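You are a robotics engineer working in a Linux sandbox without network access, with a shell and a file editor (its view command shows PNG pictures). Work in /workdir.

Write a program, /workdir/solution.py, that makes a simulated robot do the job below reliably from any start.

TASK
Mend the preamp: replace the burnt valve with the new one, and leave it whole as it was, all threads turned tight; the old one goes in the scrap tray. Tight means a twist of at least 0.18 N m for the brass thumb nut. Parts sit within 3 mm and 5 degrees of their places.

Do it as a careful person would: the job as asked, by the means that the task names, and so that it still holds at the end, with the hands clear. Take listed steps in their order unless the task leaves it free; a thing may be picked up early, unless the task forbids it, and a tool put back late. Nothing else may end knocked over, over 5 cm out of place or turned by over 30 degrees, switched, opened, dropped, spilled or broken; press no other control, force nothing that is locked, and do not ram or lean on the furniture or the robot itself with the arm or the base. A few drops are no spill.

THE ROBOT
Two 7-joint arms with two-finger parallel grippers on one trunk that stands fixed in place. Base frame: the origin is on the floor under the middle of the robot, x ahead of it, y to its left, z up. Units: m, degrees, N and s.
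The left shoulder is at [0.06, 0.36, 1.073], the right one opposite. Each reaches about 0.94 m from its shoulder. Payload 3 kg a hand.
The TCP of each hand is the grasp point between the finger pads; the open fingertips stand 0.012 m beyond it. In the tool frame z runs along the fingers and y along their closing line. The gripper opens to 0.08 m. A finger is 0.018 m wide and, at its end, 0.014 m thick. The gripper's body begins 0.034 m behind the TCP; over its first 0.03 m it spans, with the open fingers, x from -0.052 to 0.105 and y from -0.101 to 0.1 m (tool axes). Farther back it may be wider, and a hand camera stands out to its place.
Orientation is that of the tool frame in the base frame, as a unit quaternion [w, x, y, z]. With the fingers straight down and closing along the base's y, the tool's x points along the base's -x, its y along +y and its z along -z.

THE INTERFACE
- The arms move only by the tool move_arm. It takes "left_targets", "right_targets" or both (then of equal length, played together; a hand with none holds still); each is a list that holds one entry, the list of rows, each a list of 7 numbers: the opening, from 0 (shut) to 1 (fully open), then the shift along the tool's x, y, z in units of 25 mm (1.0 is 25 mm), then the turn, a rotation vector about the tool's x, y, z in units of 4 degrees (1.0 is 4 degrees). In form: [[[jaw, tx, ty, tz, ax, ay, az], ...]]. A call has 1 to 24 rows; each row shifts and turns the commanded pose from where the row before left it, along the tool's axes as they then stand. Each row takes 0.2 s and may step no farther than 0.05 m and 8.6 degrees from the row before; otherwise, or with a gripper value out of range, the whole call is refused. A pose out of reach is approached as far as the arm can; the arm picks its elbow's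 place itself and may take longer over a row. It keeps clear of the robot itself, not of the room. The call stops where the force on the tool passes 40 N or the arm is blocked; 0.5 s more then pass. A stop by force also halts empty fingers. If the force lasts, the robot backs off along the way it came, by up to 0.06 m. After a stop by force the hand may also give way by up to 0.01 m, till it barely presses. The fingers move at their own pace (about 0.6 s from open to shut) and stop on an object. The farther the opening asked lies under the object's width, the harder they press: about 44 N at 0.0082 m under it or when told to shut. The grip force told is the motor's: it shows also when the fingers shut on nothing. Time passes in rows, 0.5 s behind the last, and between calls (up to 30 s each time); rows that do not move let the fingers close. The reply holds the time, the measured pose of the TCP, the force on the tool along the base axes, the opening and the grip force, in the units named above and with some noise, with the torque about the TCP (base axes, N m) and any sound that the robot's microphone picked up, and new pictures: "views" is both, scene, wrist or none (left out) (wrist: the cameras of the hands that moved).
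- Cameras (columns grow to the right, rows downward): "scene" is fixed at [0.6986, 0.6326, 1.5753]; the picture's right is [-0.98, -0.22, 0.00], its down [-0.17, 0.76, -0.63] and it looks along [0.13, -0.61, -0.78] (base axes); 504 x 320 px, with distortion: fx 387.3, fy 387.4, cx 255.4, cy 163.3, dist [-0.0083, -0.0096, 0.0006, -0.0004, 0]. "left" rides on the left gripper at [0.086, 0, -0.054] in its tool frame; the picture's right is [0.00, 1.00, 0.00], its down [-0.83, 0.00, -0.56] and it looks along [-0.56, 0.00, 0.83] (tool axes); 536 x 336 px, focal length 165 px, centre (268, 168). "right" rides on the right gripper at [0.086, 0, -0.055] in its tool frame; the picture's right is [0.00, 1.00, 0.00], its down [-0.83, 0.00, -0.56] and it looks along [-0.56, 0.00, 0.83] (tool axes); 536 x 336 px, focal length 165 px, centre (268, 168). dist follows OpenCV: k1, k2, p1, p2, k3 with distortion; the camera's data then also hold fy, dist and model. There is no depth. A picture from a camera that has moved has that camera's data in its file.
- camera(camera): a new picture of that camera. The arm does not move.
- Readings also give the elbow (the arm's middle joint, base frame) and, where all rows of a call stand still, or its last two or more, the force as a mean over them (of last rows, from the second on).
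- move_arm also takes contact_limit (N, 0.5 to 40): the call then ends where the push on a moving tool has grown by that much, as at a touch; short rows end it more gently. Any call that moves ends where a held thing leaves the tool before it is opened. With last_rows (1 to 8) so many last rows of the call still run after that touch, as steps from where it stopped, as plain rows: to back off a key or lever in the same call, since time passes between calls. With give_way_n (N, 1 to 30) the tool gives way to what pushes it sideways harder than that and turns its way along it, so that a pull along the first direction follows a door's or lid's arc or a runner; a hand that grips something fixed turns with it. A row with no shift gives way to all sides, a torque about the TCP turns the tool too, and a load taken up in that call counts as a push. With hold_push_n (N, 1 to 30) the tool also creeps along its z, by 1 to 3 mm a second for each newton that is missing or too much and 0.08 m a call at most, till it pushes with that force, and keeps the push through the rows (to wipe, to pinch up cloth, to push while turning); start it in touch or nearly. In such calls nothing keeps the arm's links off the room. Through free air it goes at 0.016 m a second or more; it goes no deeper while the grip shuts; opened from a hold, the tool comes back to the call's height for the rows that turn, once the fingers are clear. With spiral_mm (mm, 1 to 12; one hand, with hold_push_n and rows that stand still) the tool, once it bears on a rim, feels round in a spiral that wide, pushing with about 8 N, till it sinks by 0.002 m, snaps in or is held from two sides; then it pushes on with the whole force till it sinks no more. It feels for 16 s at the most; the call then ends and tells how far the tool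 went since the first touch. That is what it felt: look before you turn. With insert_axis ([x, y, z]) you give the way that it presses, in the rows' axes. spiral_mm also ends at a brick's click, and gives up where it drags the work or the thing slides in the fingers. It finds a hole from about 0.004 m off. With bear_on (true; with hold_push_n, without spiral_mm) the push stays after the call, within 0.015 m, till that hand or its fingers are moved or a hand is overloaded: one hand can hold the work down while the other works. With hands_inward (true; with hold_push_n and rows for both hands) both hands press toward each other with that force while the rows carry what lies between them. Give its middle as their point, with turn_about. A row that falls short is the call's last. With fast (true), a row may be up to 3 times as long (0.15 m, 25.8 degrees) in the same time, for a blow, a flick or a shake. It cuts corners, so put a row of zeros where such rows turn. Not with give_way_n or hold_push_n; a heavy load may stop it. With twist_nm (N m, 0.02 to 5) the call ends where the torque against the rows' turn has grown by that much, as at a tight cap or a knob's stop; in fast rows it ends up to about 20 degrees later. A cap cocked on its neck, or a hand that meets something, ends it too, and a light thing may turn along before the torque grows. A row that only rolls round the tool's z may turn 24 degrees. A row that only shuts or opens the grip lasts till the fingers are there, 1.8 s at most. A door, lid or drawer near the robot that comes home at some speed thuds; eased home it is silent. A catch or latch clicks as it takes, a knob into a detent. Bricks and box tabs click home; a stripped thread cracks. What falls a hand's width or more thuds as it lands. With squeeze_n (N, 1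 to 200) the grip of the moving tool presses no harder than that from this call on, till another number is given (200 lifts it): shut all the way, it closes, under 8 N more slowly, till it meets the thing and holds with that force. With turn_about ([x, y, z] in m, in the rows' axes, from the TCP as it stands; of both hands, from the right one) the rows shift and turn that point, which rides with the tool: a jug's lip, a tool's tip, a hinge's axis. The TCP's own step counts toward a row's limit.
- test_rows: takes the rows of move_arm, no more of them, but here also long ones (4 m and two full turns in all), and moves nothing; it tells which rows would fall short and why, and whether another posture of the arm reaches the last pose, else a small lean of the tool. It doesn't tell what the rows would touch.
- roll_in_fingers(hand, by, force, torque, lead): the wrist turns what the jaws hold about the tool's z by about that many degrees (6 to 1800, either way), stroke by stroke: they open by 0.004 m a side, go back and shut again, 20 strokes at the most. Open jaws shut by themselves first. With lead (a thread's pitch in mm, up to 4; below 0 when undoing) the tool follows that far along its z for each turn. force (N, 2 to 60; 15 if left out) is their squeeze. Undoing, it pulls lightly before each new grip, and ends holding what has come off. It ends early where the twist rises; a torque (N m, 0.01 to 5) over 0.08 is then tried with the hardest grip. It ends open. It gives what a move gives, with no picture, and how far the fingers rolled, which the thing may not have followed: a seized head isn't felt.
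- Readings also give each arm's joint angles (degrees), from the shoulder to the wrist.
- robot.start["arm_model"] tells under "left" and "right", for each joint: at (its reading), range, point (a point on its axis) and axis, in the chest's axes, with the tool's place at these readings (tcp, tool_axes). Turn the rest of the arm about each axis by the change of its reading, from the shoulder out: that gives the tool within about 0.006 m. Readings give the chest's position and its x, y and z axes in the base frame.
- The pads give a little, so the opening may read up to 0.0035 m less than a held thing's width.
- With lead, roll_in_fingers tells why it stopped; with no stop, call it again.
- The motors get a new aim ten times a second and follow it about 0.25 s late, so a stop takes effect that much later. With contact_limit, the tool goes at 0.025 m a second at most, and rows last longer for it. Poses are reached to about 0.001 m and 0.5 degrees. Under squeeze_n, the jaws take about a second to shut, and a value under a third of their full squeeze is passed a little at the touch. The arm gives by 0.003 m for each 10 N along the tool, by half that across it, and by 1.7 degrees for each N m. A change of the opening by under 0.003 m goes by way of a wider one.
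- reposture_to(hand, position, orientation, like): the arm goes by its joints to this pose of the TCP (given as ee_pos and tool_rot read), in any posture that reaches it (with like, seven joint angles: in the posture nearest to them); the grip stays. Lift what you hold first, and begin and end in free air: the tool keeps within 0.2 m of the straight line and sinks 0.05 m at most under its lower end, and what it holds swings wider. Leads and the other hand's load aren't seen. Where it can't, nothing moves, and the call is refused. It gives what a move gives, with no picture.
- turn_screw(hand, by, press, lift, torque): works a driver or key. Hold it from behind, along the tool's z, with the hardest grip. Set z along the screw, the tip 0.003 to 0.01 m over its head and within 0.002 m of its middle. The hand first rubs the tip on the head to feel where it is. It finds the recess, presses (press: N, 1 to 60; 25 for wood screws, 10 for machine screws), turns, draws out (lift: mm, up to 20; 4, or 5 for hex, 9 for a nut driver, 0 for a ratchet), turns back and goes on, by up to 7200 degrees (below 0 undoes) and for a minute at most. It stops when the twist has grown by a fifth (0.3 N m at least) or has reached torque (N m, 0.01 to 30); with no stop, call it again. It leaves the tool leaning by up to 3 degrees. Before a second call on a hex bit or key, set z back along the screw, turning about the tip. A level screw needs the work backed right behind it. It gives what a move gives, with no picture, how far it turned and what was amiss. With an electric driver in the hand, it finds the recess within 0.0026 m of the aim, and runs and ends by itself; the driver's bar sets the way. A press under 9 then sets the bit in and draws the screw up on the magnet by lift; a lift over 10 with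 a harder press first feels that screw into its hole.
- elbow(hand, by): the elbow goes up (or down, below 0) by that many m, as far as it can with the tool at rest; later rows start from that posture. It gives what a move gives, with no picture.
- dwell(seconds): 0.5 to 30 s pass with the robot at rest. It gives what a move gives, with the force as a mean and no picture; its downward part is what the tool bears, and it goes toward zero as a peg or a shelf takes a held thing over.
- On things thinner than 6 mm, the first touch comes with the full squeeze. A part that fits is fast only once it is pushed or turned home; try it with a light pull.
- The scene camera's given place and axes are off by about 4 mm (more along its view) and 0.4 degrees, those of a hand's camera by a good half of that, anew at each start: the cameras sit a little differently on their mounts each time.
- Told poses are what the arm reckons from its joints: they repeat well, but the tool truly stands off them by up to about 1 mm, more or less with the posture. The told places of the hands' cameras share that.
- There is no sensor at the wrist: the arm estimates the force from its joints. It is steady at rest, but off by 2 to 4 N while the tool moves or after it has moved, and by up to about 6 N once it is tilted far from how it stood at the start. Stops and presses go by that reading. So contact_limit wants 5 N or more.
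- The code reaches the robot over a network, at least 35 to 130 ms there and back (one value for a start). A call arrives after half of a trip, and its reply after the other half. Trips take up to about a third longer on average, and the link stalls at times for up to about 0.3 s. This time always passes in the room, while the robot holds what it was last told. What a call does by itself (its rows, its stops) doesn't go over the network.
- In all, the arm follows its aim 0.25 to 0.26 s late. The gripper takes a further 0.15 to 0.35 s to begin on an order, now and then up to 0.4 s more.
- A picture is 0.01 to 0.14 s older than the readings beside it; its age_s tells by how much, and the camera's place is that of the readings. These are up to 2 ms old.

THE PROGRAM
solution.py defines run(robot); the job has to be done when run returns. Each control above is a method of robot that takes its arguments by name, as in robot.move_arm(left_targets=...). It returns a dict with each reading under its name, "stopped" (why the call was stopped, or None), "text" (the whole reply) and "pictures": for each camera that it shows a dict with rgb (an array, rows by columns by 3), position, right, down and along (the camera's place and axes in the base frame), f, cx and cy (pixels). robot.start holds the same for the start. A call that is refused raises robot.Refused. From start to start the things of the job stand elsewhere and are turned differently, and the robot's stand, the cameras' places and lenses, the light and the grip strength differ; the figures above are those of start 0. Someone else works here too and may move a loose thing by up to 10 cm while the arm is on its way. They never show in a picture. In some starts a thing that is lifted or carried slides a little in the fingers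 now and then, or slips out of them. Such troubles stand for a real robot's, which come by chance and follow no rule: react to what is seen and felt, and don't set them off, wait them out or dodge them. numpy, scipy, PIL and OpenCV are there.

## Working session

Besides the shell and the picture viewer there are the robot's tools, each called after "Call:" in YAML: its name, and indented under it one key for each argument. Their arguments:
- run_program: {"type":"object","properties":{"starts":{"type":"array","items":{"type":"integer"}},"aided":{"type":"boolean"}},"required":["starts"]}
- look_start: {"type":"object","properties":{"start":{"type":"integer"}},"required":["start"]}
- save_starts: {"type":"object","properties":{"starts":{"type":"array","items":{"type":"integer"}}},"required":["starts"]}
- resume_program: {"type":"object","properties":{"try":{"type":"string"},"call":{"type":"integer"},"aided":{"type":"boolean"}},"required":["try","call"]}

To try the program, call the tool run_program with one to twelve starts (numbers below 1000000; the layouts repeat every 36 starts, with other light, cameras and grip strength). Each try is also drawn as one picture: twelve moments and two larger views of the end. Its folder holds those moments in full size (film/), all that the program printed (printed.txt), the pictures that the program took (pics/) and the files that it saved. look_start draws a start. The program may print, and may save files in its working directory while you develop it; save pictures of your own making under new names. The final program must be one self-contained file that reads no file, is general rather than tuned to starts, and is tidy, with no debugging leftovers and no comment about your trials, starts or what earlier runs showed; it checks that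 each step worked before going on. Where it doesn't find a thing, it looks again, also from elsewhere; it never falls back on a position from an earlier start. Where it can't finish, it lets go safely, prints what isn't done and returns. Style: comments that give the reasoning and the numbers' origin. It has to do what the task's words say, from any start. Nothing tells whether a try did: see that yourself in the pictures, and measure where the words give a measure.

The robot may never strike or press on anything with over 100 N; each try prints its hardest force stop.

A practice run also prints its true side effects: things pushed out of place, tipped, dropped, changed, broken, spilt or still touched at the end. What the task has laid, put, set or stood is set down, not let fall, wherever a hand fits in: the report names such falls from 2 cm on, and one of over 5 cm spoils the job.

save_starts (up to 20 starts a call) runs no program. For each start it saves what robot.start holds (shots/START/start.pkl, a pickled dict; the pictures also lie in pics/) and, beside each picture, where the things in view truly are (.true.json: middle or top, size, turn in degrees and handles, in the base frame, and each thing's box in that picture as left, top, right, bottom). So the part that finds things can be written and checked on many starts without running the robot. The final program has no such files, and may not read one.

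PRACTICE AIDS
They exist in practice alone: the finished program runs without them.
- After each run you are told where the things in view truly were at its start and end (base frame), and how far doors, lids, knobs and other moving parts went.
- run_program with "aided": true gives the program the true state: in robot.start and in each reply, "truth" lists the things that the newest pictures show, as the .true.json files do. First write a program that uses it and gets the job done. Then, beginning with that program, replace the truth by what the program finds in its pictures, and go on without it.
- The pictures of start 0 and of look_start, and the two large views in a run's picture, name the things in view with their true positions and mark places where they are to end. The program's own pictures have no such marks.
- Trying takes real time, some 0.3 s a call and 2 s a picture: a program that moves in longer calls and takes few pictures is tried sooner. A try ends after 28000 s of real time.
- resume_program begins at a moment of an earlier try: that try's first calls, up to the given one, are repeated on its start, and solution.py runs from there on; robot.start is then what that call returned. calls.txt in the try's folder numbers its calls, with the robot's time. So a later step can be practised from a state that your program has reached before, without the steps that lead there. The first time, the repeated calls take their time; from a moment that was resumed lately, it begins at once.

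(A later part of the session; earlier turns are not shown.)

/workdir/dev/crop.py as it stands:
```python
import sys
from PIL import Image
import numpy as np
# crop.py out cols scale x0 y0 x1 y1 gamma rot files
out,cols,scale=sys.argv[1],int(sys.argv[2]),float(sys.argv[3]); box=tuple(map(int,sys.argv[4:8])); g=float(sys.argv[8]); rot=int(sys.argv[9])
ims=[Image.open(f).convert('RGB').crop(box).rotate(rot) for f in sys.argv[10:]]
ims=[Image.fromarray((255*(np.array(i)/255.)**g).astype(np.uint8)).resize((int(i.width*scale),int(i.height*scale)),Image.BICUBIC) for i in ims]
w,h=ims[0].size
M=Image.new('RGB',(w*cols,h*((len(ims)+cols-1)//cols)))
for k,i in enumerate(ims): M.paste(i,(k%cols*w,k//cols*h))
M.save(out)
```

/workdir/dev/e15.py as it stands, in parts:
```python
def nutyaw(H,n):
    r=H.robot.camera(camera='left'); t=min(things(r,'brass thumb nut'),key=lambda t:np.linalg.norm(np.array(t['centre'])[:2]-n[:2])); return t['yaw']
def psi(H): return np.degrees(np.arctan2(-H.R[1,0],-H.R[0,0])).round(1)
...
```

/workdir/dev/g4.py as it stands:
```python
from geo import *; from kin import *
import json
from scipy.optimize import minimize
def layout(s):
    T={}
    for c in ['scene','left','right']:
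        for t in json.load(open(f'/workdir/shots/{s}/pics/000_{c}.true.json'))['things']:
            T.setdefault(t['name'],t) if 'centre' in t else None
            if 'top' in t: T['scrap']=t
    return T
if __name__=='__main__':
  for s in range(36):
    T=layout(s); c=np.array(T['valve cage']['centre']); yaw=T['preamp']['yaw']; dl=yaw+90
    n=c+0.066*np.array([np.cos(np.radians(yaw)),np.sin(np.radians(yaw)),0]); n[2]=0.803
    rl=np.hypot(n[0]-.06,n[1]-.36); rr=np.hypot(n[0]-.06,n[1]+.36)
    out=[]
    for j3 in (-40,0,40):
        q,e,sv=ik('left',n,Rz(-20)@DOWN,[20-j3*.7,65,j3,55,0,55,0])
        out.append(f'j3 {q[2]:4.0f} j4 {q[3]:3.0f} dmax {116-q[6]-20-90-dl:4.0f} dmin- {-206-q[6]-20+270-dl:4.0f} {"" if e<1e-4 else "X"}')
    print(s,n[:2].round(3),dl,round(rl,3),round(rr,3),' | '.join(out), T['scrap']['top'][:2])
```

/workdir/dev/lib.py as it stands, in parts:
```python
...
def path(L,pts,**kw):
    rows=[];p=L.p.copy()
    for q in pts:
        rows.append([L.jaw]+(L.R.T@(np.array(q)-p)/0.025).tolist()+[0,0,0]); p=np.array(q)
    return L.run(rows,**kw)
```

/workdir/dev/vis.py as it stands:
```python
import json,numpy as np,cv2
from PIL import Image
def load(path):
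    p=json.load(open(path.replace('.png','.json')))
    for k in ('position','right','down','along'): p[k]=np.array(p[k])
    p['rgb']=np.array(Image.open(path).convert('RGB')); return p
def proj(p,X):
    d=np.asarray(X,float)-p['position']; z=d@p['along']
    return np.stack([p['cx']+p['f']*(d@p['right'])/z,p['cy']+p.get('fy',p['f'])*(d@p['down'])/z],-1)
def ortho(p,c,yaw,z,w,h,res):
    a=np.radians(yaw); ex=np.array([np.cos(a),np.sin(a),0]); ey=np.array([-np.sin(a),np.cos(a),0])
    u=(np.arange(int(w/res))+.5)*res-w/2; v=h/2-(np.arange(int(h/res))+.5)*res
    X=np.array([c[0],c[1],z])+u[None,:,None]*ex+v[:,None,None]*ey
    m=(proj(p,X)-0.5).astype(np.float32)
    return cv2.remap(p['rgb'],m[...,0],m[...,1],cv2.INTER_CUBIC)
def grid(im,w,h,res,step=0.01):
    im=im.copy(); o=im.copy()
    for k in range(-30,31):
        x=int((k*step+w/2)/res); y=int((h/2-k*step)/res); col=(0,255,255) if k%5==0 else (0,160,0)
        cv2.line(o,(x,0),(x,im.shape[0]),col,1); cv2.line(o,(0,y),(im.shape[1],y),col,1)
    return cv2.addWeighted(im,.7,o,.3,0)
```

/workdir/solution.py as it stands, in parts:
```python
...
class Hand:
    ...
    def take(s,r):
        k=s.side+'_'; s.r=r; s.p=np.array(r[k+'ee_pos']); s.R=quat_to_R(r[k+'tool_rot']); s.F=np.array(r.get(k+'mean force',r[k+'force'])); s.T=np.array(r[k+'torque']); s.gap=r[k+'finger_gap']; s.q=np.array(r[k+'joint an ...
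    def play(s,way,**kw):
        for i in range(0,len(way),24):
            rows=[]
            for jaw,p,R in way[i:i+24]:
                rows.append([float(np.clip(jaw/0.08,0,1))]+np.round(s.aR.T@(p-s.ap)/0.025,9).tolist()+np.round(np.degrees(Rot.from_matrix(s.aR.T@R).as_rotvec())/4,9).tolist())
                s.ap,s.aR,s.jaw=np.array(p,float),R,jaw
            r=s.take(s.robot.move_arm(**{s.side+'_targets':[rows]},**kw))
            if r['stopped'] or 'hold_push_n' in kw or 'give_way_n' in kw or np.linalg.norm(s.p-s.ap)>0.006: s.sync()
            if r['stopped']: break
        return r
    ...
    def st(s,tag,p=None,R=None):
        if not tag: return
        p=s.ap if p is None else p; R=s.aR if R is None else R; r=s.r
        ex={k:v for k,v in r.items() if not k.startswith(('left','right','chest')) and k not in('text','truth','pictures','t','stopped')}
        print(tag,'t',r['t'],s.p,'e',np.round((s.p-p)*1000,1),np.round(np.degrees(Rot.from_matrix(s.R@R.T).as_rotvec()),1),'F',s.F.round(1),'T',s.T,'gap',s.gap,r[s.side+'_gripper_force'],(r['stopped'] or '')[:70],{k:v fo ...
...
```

View /workdir/m0.png

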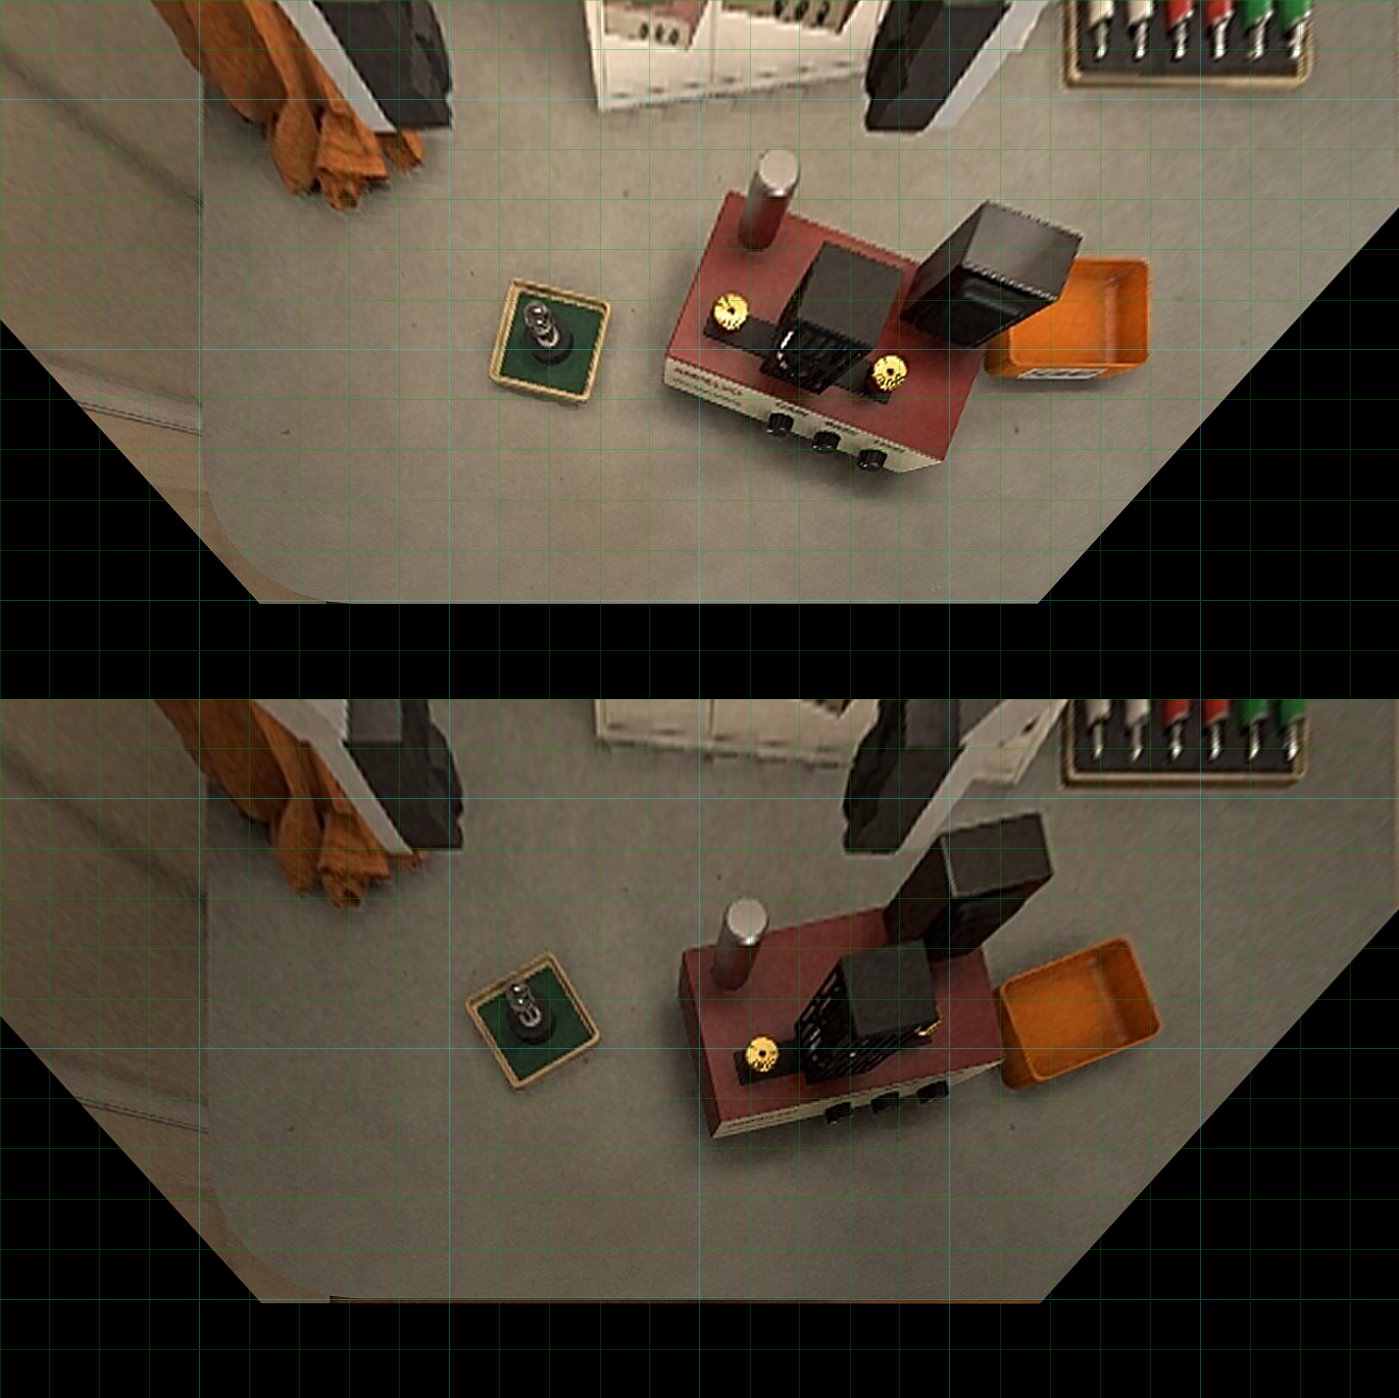

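```bash
cd /workdir; cat > /tmp/a.py <<'EOF'
import sys; sys.path.insert(0,'dev')
from vis import *
from g4 import layout
np.set_printoptions(suppress=True,linewidth=200,precision=2)
def hd(a): return np.array([np.cos(np.radians(a)),np.sin(np.radians(a)),0])
import glob
for s in range(1,9):
    p=load(f'runs/018_start{s}/pics/002_left.png')
    T={}
    for c in ['scene','left','right']:
        for t in json.load(open(f'shots/{s}/pics/000_{c}.true.json'))['things']: T.setdefault(t['name'],t)
    im=ortho(p,(0.8,0.2),-90,0.72,0.8,0.4,0.004).reshape(-1,3); im=im[im.sum(1)>0]; w=np.median(np.log(im+4.),0)
    L=np.log(cv2.GaussianBlur(p['rgb'].astype(np.float32),(0,0),0.8)+4)-w
    def at(X):
        u=proj(p,np.array(X)); l=L[int(u[1]),int(u[0])]; return np.array([l[0]-l[1],l[1]-l[2],l.mean()])
    c=np.array(T['valve cage']['centre'])*[1,1,0]; y=T['preamp']['yaw']; loc=lambda a,b,z: c+a*hd(y)+b*hd(y+90)+[0,0,z]
    v=np.array(T['new valve']['centre'])*[1,1,0]; vy=T['new valve']['yaw']
    sc=T['scrap tray']; sc=np.array(sc.get('top',sc.get('centre')))*[1,1,0]
    print(s,'red',at(loc(-.09,.03,.776)),at(loc(.12,-.02,.776)),'cream',at(loc(-.03,-.042,.735)),'brass',at(loc(-.066,-.007,.795)),'cage',at(loc(0,0,.846)),'\n   felt',at(v-0.03*hd(vy+90)+[0,0,.725]),'ring',at(v-0.015*hd(vy+90)+[0,0,.739]),'rim',at(v-0.047*hd(vy+90)+[0,0,.733]),'orange',at(sc+[0,-.04,.73]),'table',at([.62,.1,.72]),at([.65,.55,.72]),at([.98,.3,.72]))
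EOF
python3 /tmp/a.py; P=runs/011_start0/pics; python3 dev/crop.py m0.png 2 2.5 118 20 418 260 1 180 $P/215_left.png runs/010_start0/pics/182_left.png
```

```text
1 red [ 0.43 -0.03 -0.24] [ 0.35 -0.07 -0.08] cream [0.03 0.08 0.21] brass [0.19 0.64 0.15] cage [-0.01 -0.08 -0.63] 
   felt [-0.46  0.17 -1.01] ring [ 0.02 -0.04 -0.84] rim [ 0.05  0.2  -0.16] orange [ 0.57  0.55 -0.13] table [-0.03 -0.02  0.11] [-0.02 -0.01 -0.08] [-0.03 -0.01  0.09]
2 red [ 0.53  0.03 -0.37] [ 0.7   0.04 -0.57] cream [0.   0.04 0.41] brass [0.21 0.66 0.4 ] cage [ 0.04  0.   -0.88] 
   felt [-0.4   0.15 -0.91] ring [-0.   -0.05 -0.08] rim [-0.06  0.24 -0.63] orange [ 0.65  0.96 -0.56] table [-0.03 -0.02  0.08] [-0.03 -0.02 -0.03] [-0.02  0.01  0.15]
3 red [ 0.51 -0.02 -0.3 ] [ 0.66  0.02 -0.54] cream [-0.02  0.04 -0.  ] brass [-0.09  0.12  0.59] cage [-0.   -0.01 -0.66] 
   felt [-0.39  0.16 -0.83] ring [ 0.02 -0.01 -1.13] rim [ 0.01  0.22 -0.23] orange [ 0.57  0.82 -0.35] table [-0.03 -0.02  0.04] [-0.02  0.   -0.08] [-0.03  0.    0.18]
4 red [ 0.44 -0.01 -0.18] [ 0.6   0.01 -0.42] cream [ 0.    0.09 -0.36] brass [0.06 0.46 0.26] cage [ 0.03 -0.08 -0.63] 
   felt [-0.4   0.17 -0.94] ring [-0.01 -0.04 -1.2 ] rim [ 0.09  0.17 -0.05] orange [ 0.6   0.88 -0.4 ] table [-0.04 -0.01  0.07] [-0.03 -0.02 -0.06] [-0.02 -0.01  0.21]
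5 red [ 0.42 -0.02 -0.2 ] [ 0.57  0.01 -0.38] cream [ 0.01  0.08 -0.23] brass [0.06 0.5  0.28] cage [ 0.01 -0.06 -0.68] 
   felt [-0.44  0.16 -0.87] ring [ 0.   -0.03 -0.97] rim [0.04 0.13 0.17] orange [ 0.61  0.91 -0.4 ] table [-0.05 -0.01  0.14] [-0.03 -0.   -0.15] [-0.04 -0.01  0.12]
6 red [ 0.45 -0.01 -0.2 ] [ 0.63  0.02 -0.46] cream [ 0.    0.12 -0.42] brass [0.19 0.53 0.3 ] cage [ 0.04 -0.04 -0.78] 
   felt [-0.47  0.2  -0.85] ring [ 0.02 -0.05 -0.68] rim [-0.02  0.23 -0.3 ] orange [ 0.63  0.94 -0.45] table [-0.03  0.    0.03] [-0.03  0.   -0.01] [-0.04  0.01  0.15]
7 red [ 0.44 -0.03 -0.2 ] [ 0.38 -0.05 -0.16] cream [-0.    0.08 -0.14] brass [0.19 0.81 0.01] cage [-0.02 -0.07 -0.66] 
   felt [-0.39  0.15 -0.81] ring [-0.02 -0.01 -1.06] rim [0.06 0.15 0.19] orange [ 0.56  0.64 -0.23] table [-0.05 -0.01  0.07] [-0.04  0.01 -0.12] [-0.04 -0.    0.19]
8 red [ 0.46 -0.04 -0.27] [ 0.67 -0.05 -0.49] cream [0.02 0.08 0.21] brass [0.06 0.48 0.54] cage [-0.04 -0.06 -0.66] 
   felt [-0.38  0.14 -0.85] ring [-0.06 -0.02 -0.93] rim [0.07 0.19 0.02] orange [ 0.61  0.83 -0.42] table [-0.02 -0.01  0.1 ] [-0.02  0.02 -0.11] [-0.04 -0.02  0.19]
```

View /workdir/m0.png

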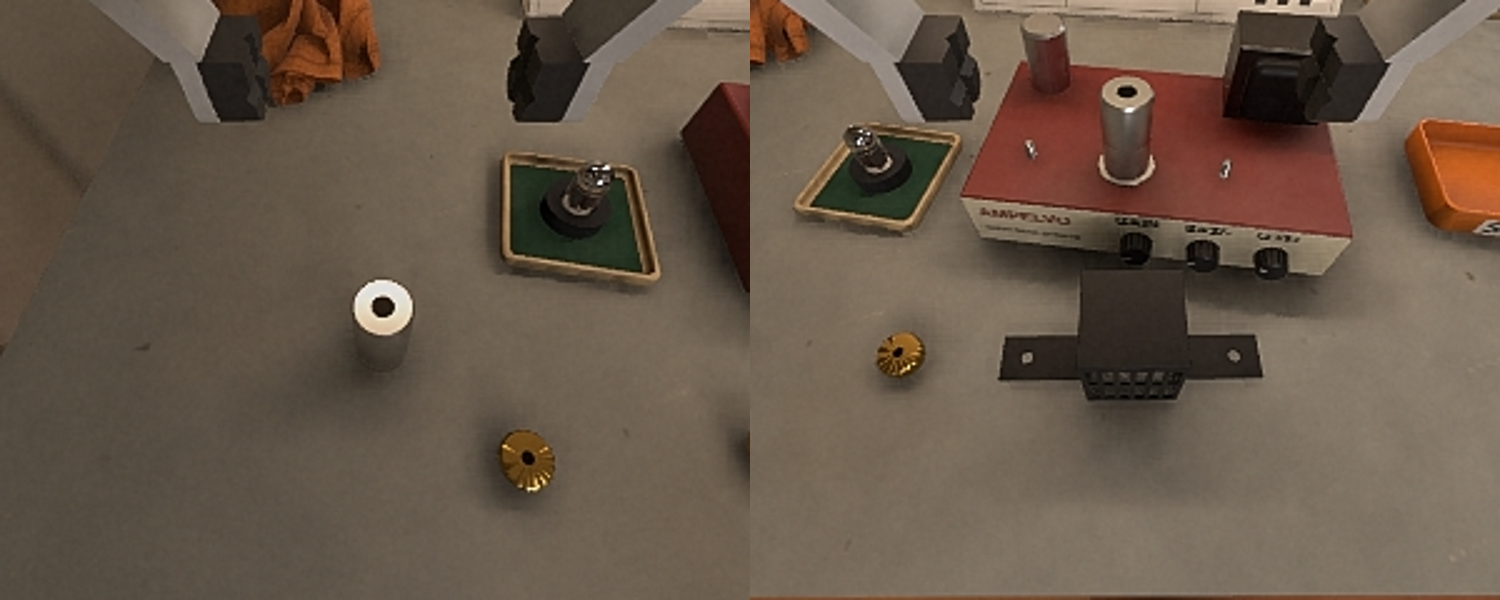

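```bash
mkdir -p /workdir/src; cd /workdir; cat > src/a_base.py <<'EOF'
import cv2
import numpy as np
from scipy.optimize import least_squares
from scipy.spatial.transform import Rotation

UP = np.array([0.0, 0.0, 1.0])
TABLE = 0.72
DECK = 0.776


def spin(yaw):
    """Rotation about the vertical by yaw degrees."""
    c, s = np.cos(np.radians(yaw)), np.sin(np.radians(yaw))
    return np.array([[c, -s, 0.0], [s, c, 0.0], [0.0, 0.0, 1.0]])


def wrap(angle, period=360.0):
    return (angle + period / 2) % period - period / 2


def bearing(vector):
    return np.degrees(np.arctan2(vector[..., 1], vector[..., 0]))


def at_height(point, z):
    return np.array([point[0], point[1], z])


def apart(a, b):
    """Distance between two points as seen from above."""
    return float(np.hypot(a[0] - b[0], a[1] - b[1]))


class Place:
    """Where a thing stands: the middle of its foot and its yaw. Its own x points to its back, its y to its left."""

    def __init__(self, point, yaw=0.0):
        self.point, self.yaw = np.array(point, float), float(yaw)

    def to_base(self, local):
        return np.asarray(local, float) @ spin(self.yaw).T + self.point

    def to_local(self, points):
        return (np.asarray(points, float) - self.point) @ spin(self.yaw)
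EOF
cat > src/b_view.py <<'EOF'


class View:
    """A hand camera's picture, as colour maps relative to the grey table, and its geometry."""

    def __init__(self, picture, last_row, mount_error):
        self.picture, self.last_row = picture, last_row
        self.correct(mount_error)
        logs = np.log(cv2.GaussianBlur(picture['rgb'].astype(np.float32), (0, 0), 0.6) + 4)
        warm, yellow, bright = logs[..., 0] - logs[..., 1], logs[..., 1] - logs[..., 2], logs.mean(2)
        x, y = np.meshgrid(np.arange(0.56, 1.0, 0.005), np.arange(-0.45, 0.65, 0.005))
        table = np.stack([x.ravel(), y.ravel(), np.full(x.size, TABLE)], 1)
        table = table[self.sees(table)]
        found = np.stack([self.sample(image, table) for image in (warm, yellow, bright)], 1)
        grey = np.median(found, 0)
        for tolerance in (0.2, 0.1, 0.06):
            grey = np.median(found[np.abs(found - grey)[:, :2].max(1) < tolerance], 0)
        warm, yellow, bright = warm - grey[0], yellow - grey[1], bright - grey[2]
        self.maps = {
            'red': np.maximum(warm - np.maximum(yellow, 0), 0) / 0.4,
            'orange': np.maximum(np.minimum(warm, yellow), 0) / 0.5,
            'brass': np.maximum(yellow - np.abs(warm), 0) / 0.35,
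            'green': np.maximum(-warm, 0) / 0.35,
            'dark': -bright / 0.5,
            'colour': np.hypot(warm, yellow) / 0.15,
        }

    def correct(self, mount_error):
        given = np.array([self.picture[axis] for axis in ('right', 'down', 'along')], float)
        self.origin = np.array(self.picture['position'], float) + mount_error[:3] @ given
        self.axes = cv2.Rodrigues(np.array(mount_error[3:], float))[0] @ given

    def project(self, points):
        ahead = (points - self.origin) @ self.axes.T
        centre = np.array([self.picture['cx'], self.picture['cy']]) - 0.5
        return centre + self.picture['f'] * ahead[..., :2] / np.maximum(ahead[..., 2:], 1e-3)

    def sees(self, points):
        pixel = self.project(points)
        return (pixel.min(-1) > 2) & (pixel[..., 0] < self.picture['rgb'].shape[1] - 3) & (pixel[..., 1] < self.last_row)

    def sample(self, image, points):
        return self.read(image, self.project(points))

    @staticmethod
    def read(image, pixels):
        return map_coordinates(image, [pixels[..., 1], pixels[..., 0]], order=1, mode='nearest')


class Rim:
    """Points along an edge of a thing (in its own frame), with the way in which a colour map rises across it."""

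    def __init__(self, colour, points, rising):
        self.colour, self.points = colour, np.asarray(points, float)
        self.rising = np.broadcast_to(np.asarray(rising, float), self.points.shape)


def circle(colour, radius, z, inward=True, arc=(0, 360), count=24):
    angle = np.radians(np.linspace(*arc, count, endpoint=False) + (arc[1] - arc[0]) / count / 2)
    out = np.stack([np.cos(angle), np.sin(angle), 0 * angle], 1)
    return Rim(colour, radius * out + z * UP, -out if inward else out)


def line(colour, start, end, rising, count=12):
    return Rim(colour, np.linspace(start, end, count + 2)[1:-1], rising)


def rectangle(colour, front, back, right, left, z, count=12):
    return [line(colour, (front, right, z), (front, left, z), (1, 0, 0), count),
            line(colour, (back, right, z), (back, left, z), (-1, 0, 0), count),
            line(colour, (front, right, z), (back, right, z), (0, 1, 0), count),
            line(colour, (front, left, z), (back, left, z), (0, -1, 0), count)]


def scan(view, rims, centre, reach, yaws, step):
    """Rough search on a grid: the places where the colours change most as the rims say, best first."""
    ticks = np.arange(-int(reach / step), int(reach / step) + 1) * step
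    grid = centre + np.array([(x, y, 0) for x in ticks for y in ticks])
    grid = grid[view.sees(grid)]
    if not len(grid):
        return []
    options = [np.full(len(grid), yaw) for yaw in yaws] if yaws is not None else [bearing(grid - view.origin)]
    scores = []
    for yaw in options:
        turn = Rotation.from_rotvec(np.radians(yaw)[:, None] * UP).as_matrix().transpose(0, 2, 1)
        steps = []
        for rim in rims:
            high, low = (grid[:, None] + (rim.points + side * step * rim.rising) @ turn for side in (1, -1))
            rise = view.sample(view.maps[rim.colour], high) - view.sample(view.maps[rim.colour], low)
            steps.append(np.clip(rise, -0.7, 0.7) * view.sees(low))
        scores.append(np.concatenate(steps, 1).mean(1))
    best, score = np.argmax(scores, 0), np.max(scores, 0)
    places = []
    for _ in range(3):
        i = score.argmax()
        places.append(Place(grid[i], options[best[i]][i]))
        score = np.where(np.linalg.norm(grid - grid[i], axis=1) < 0.015, -1, score)
    return places


def trace(view, rims, place, span):
    """Seeks each rim point's edge within span pixels. Gives the points, their edges' pixels and normals, and how many were in view."""
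    offsets = np.arange(-span - 1.5, span + 1.6, 0.25)
    found, in_view = [], 0
    for rim in rims:
        points = place.to_base(rim.points)
        pixel = view.project(points)
        across = view.project(place.to_base(rim.points + 0.001 * rim.rising)) - pixel
        along = np.gradient(pixel, axis=0)
        normal = along[:, ::-1] * [1, -1] / (np.linalg.norm(along, axis=1)[:, None] + 1e-9)
        normal *= np.sign((normal * across).sum(1))[:, None]
        profile = view.read(view.maps[rim.colour], pixel[:, None] + offsets[:, None] * normal[:, None])
        rise = profile[:, 12:] - profile[:, :-12]
        slope = profile[:, 9:-3] - profile[:, 3:-9]
        peak = slope.argmax(1)
        seen = view.sees(points)
        good = seen & (rise[np.arange(len(peak)), peak] > 0.3) & (peak > 0) & (peak < slope.shape[1] - 1)
        found.append(np.hstack([rim.points, pixel + offsets[6 + peak][:, None] * normal, normal])[good])
        in_view += seen.sum()
    return np.vstack(found), in_view


def misses(view, place, edges):
    """Distances in pixels between the rim points of a thing at this place and the edges traced for them."""
    return ((view.project(place.to_base(edges[:, :3])) - edges[:, 3:5]) * edges[:, 5:]).sum(1)


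def refine(view, rims, place, turns):
    """Fits the place to the picture's edges. Gives it with the share of the rim points that lie on an edge."""
    for span in (5, 3, 2):
        edges, in_view = trace(view, rims, place, span)
        if len(edges) < 10:
            return place, 0.0

        def moved(change, start=place):
            return Place(start.point + [change[0] / 1000, change[1] / 1000, 0], start.yaw + turns * change[2])

        fit = least_squares(lambda change: np.append(misses(view, moved(change), edges), 0.02 * change),
                            np.zeros(3), loss='cauchy', f_scale=0.7)
        place = moved(fit.x)
    total = sum(len(rim.points) for rim in rims)
    return place, (np.abs(misses(view, place, edges)) < 1.2).sum() / max(in_view, 0.7 * total)
EOF
sed -i 's/^from scipy.optimize/from scipy.ndimage import map_coordinates\nfrom scipy.optimize/' src/a_base.py
cat > dev/vt.py <<'EOF'
import sys,json,glob,time,pickle
sys.path.insert(0,'/workdir/dev')
from PIL import Image
import numpy as np
np.set_printoptions(suppress=True,linewidth=200,precision=4)
def loadpic(path):
    p=json.load(open(path.replace('.png','.json'))); p['rgb']=np.array(Image.open(path).convert('RGB')); return p
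def truth0(s):
    T={}
    for c in ['scene','left','right']:
        for t in json.load(open(f'/workdir/shots/{s%36}/pics/000_{c}.true.json'))['things']:
            k=t['name']
            if k=='brass thumb nut': T.setdefault('nuts',{})[tuple(t['centre'])]=t
            else: T.setdefault(k,t)
    return T
def draw(view,items,scale=3,box=None):
    import cv2
    im=cv2.resize(view.picture['rgb'],None,fx=scale,fy=scale,interpolation=cv2.INTER_CUBIC)
    allp=[]
    for rims,place in items:
        for r in rims:
            for u in view.project(place.to_base(r.points)):
                allp.append(u); cv2.circle(im,(int((u[0]+.5)*scale*16-8),int((u[1]+.5)*scale*16-8)),16,(0,255,255),-1,cv2.LINE_AA,4)
    if box:
        c=(np.array(allp).min(0)+np.array(allp).max(0))/2*scale; im=np.array(Image.fromarray(im).crop((int(c[0]-box[0]/2),int(c[1]-box[1]/2),int(c[0]+box[0]/2),int(c[1]+box[1]/2))))
    return im[::-1,::-1]
def sheet(ims,cols,out='/workdir/m0.png'):
    h=max(i.shape[0] for i in ims); w=max(i.shape[1] for i in ims); M=np.zeros((h*((len(ims)+cols-1)//cols),w*cols,3),np.uint8)
    for k,i in enumerate(ims): M[k//cols*h:k//cols*h+i.shape[0],k%cols*w:k%cols*w+i.shape[1]]=i
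    Image.fromarray(M).save(out)
EOF
cat > /tmp/a.py <<'EOF'
exec(open('src/a_base.py').read()+open('src/b_view.py').read()); from vt import *
D=rectangle('red',-0.042,0.108,-0.145,0.105,0,20)
ims=[]
for s in range(1,9):
    v=View(loadpic(f'runs/018_start{s}/pics/002_left.png'),205,np.zeros(6)); T=truth0(s)
    t0=time.time(); c=scan(v,D,np.array([0.78,0.12,DECK]),0.15,range(-45,46,5),0.007); t1=time.time()
    pl,q=max((refine(v,D,p,1) for p in c),key=lambda x:x[1])
    print(s,(pl.point-T['valve cage']['centre'])[:2]*1000,round(pl.yaw-90-T['preamp']['yaw'],2),q,round(t1-t0,2),round(time.time()-t1,2))
    ims.append(draw(v,[(D,pl)],2.5,(520,380)))
sheet(ims,3)
EOF
PYTHONPATH=dev python3 /tmp/a.py
```

```text
Traceback (most recent call last):
  File "/tmp/a.py", line 1, in <module>
    exec(open('src/a_base.py').read()+open('src/b_view.py').read()); from vt import *
    ~~~~^^^^^^^^^^^^^^^^^^^^^^^^^^^^^^^^^^^^^^^^^^^^^^^^^^^^^^^^^^^
  File "<string>", line 1, in <module>
ModuleNotFoundError: No module named 'cv2'
```

View /workdir/m0.png

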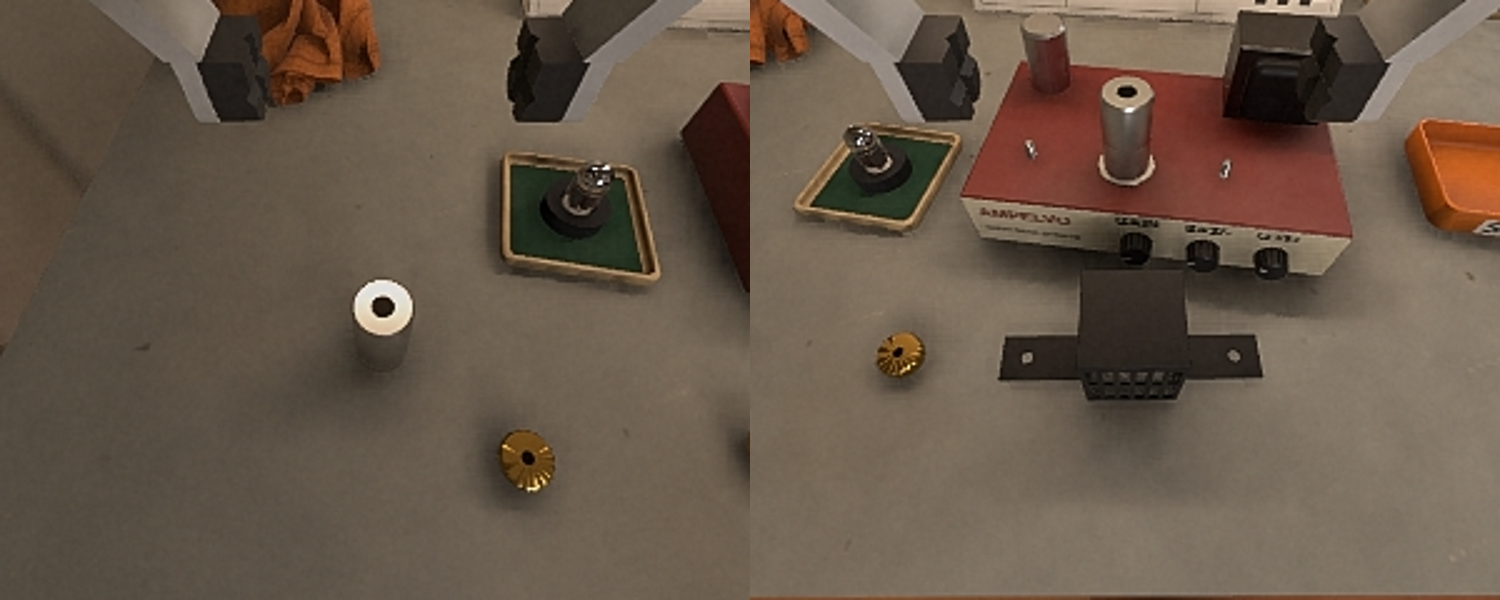

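```bash
cd /workdir; echo $PYTHONPATH; sed -i "1s/^/import sys; sys.path.insert(0,'dev'); /" /tmp/a.py; python3 /tmp/a.py
```

```text
1 [-2.5501 -1.7408] 0.55 0.7 1.58 0.09
2 [0.1624 5.6974] -0.06 0.6 1.37 0.05
3 [-0.3536 -0.6764] 0.35 0.775 0.98 0.05
4 [ 4.4191 -1.4036] -0.08 0.8375 0.84 0.04
5 [5.328  0.1474] -0.48 0.525 0.87 0.05
6 [1.2046 2.3084] -0.64 0.625 0.85 0.08
7 [2.0073 1.9298] 0.91 0.6875 0.84 0.05
8 [ 3.3909 -1.1665] -0.09 0.6125 0.82 0.06
```

View /workdir/m0.png

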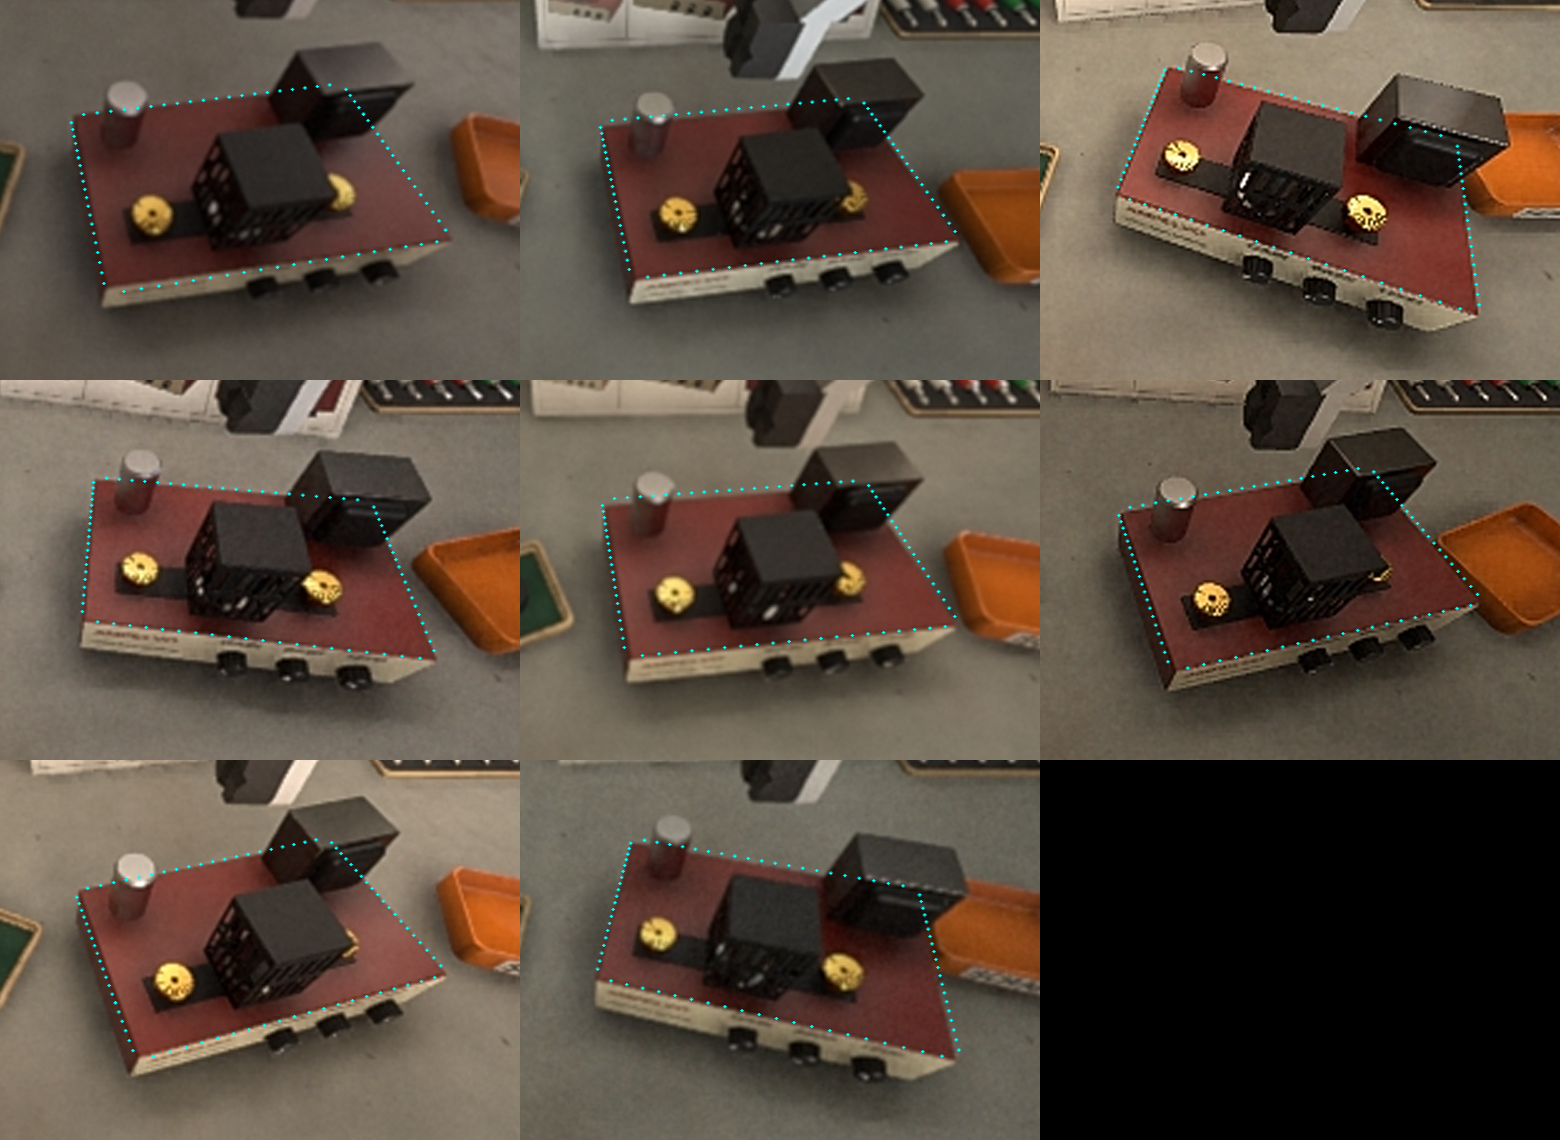

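```bash
cd /workdir; cat > src/c_arm.py <<'EOF'


class Failed(Exception):
    """The job cannot go on."""


class Dropped(Exception):
    """The part has left the fingers."""


def tool_axes(yaw, lean=0.0):
    """Fingers down, the hand's camera looking along yaw; lean swings the fingertips that way too."""
    return spin(yaw) @ Rotation.from_euler('y', -lean, degrees=True).as_matrix() @ np.diag([-1.0, 1.0, -1.0])


class Arm:
    """One arm. Rows are steps from the pose last commanded, so that pose is kept here beside the measured one."""

    def __init__(self, robot, side):
        self.robot, self.side = robot, side
        self.shoulder = np.array([0.06, 0.36 if side == 'left' else -0.36, 1.073])
        self.mount_error = np.zeros(6)
        self.sounds = []
        self.yaw, self.lean = 0.0, 0.0
        self.read(robot.start)
        self.jaw = self.gap
        self.adopt_measured()

    def read(self, reply):
        key = self.side + '_'
        w, x, y, z = reply[key + 'tool_rot']
        self.position, self.axes = np.array(reply[key + 'ee_pos']), Rotation.from_quat([x, y, z, w]).as_matrix()
        self.gap, self.wrist = reply[key + 'finger_gap'], reply[key + 'joint angles'][6]
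        self.stopped = reply.get('stopped') or ''
        self.sounds += str(reply.get('heard') or '').replace(',', ' ').split()

    def measured_yaw(self):
        return self.yaw + wrap(bearing(self.axes[:, 1]) - 90 - self.yaw)

    def adopt_measured(self):
        self.aim, self.aim_axes, self.yaw = self.position.copy(), self.axes, self.measured_yaw()

    def play(self, way, **options):
        """Goes through (jaw, point, yaw, lean) waypoints, a row each. Tells whether a stop ended that early."""
        for first in range(0, len(way), 24):
            rows, start = [], self.aim
            for jaw, point, yaw, lean in way[first:first + 24]:
                axes = tool_axes(yaw, lean)
                shift = self.aim_axes.T @ (point - self.aim) / 0.025
                turn = np.degrees(Rotation.from_matrix(self.aim_axes.T @ axes).as_rotvec()) / 4
                rows.append(np.round([jaw / 0.08, *shift, *turn], 9).tolist())
                self.jaw, self.aim, self.aim_axes, self.yaw, self.lean = jaw, np.array(point), axes, yaw, lean
            self.read(self.robot.move_arm(**{self.side + '_targets': [rows]}, **options))
            if "on the row's line" in self.stopped:
                course = self.aim - start
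                self.aim = start + course * ((self.position - start) @ course) / (course @ course + 1e-12)
            elif self.stopped or 'hold_push_n' in options or np.linalg.norm(self.position - self.aim) > 0.008:
                self.adopt_measured()
            if self.stopped:
                return True
        return False

    def move(self, point=None, yaw=None, lean=None, jaw=None, step=0.035, turn=7.5, **options):
        """A straight move, in rows of at most step m and turn degrees; what is left out stays as it is."""
        point = self.aim if point is None else np.asarray(point, float)
        yaw, lean = self.yaw if yaw is None else yaw, self.lean if lean is None else lean
        jaw = self.jaw if jaw is None else jaw
        rows = max(np.linalg.norm(point - self.aim) / step, np.hypot(yaw - self.yaw, lean - self.lean) / turn)
        shares = np.linspace(0, 1, max(1, int(np.ceil(rows - 1e-6))) + 1)[1:]
        return self.play([(jaw, self.aim + s * (point - self.aim), self.yaw + s * (yaw - self.yaw),
                           self.lean + s * (lean - self.lean)) for s in shares], **options)

    def look(self):
        picture = self.robot.camera(camera=self.side)['pictures'][self.side]
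        view = View(picture, picture['rgb'].shape[0], self.mount_error)
        view.last_row = view.project(self.position + self.axes @ [0.011, 0, 0.014])[1]
        return view
EOF
cat > dev/e18.py <<'EOF'

DECK_RIMS=rectangle('red',-0.042,0.108,-0.145,0.105,0,20)
def run(robot):
    L,R=Arm(robot,'left'),Arm(robot,'right')
    R.move([0.5,-0.4,1.05],0)
    L.move([0.68,0.13,1.0],0); v=L.look()
    pl,q=max((refine(v,DECK_RIMS,p,1) for p in scan(v,DECK_RIMS,np.array([0.78,0.12,DECK]),0.15,range(-45,46,5),0.007)),key=lambda x:x[1])
    for a,z in ((60,.94),(0,.94),(0,.885),(-90,.94),(-150,.94)):
        L.move(at_height(pl.point,z),pl.yaw+a); v=L.look()
    L.move([0.78,0.34,0.94],0); L.look(); L.move([0.80,0.34,0.84],0); L.look(); L.move([0.6,0.4,1.0])
    R.move([0.70,-0.15,0.95],0); R.look(); R.move([0.78,-0.15,0.86],10,15); R.look(); print(round(q,2),round(v.last_row))
EOF
cat src/a_base.py src/b_view.py src/c_arm.py dev/e18.py > solution.py
```

```text
(no output)
```

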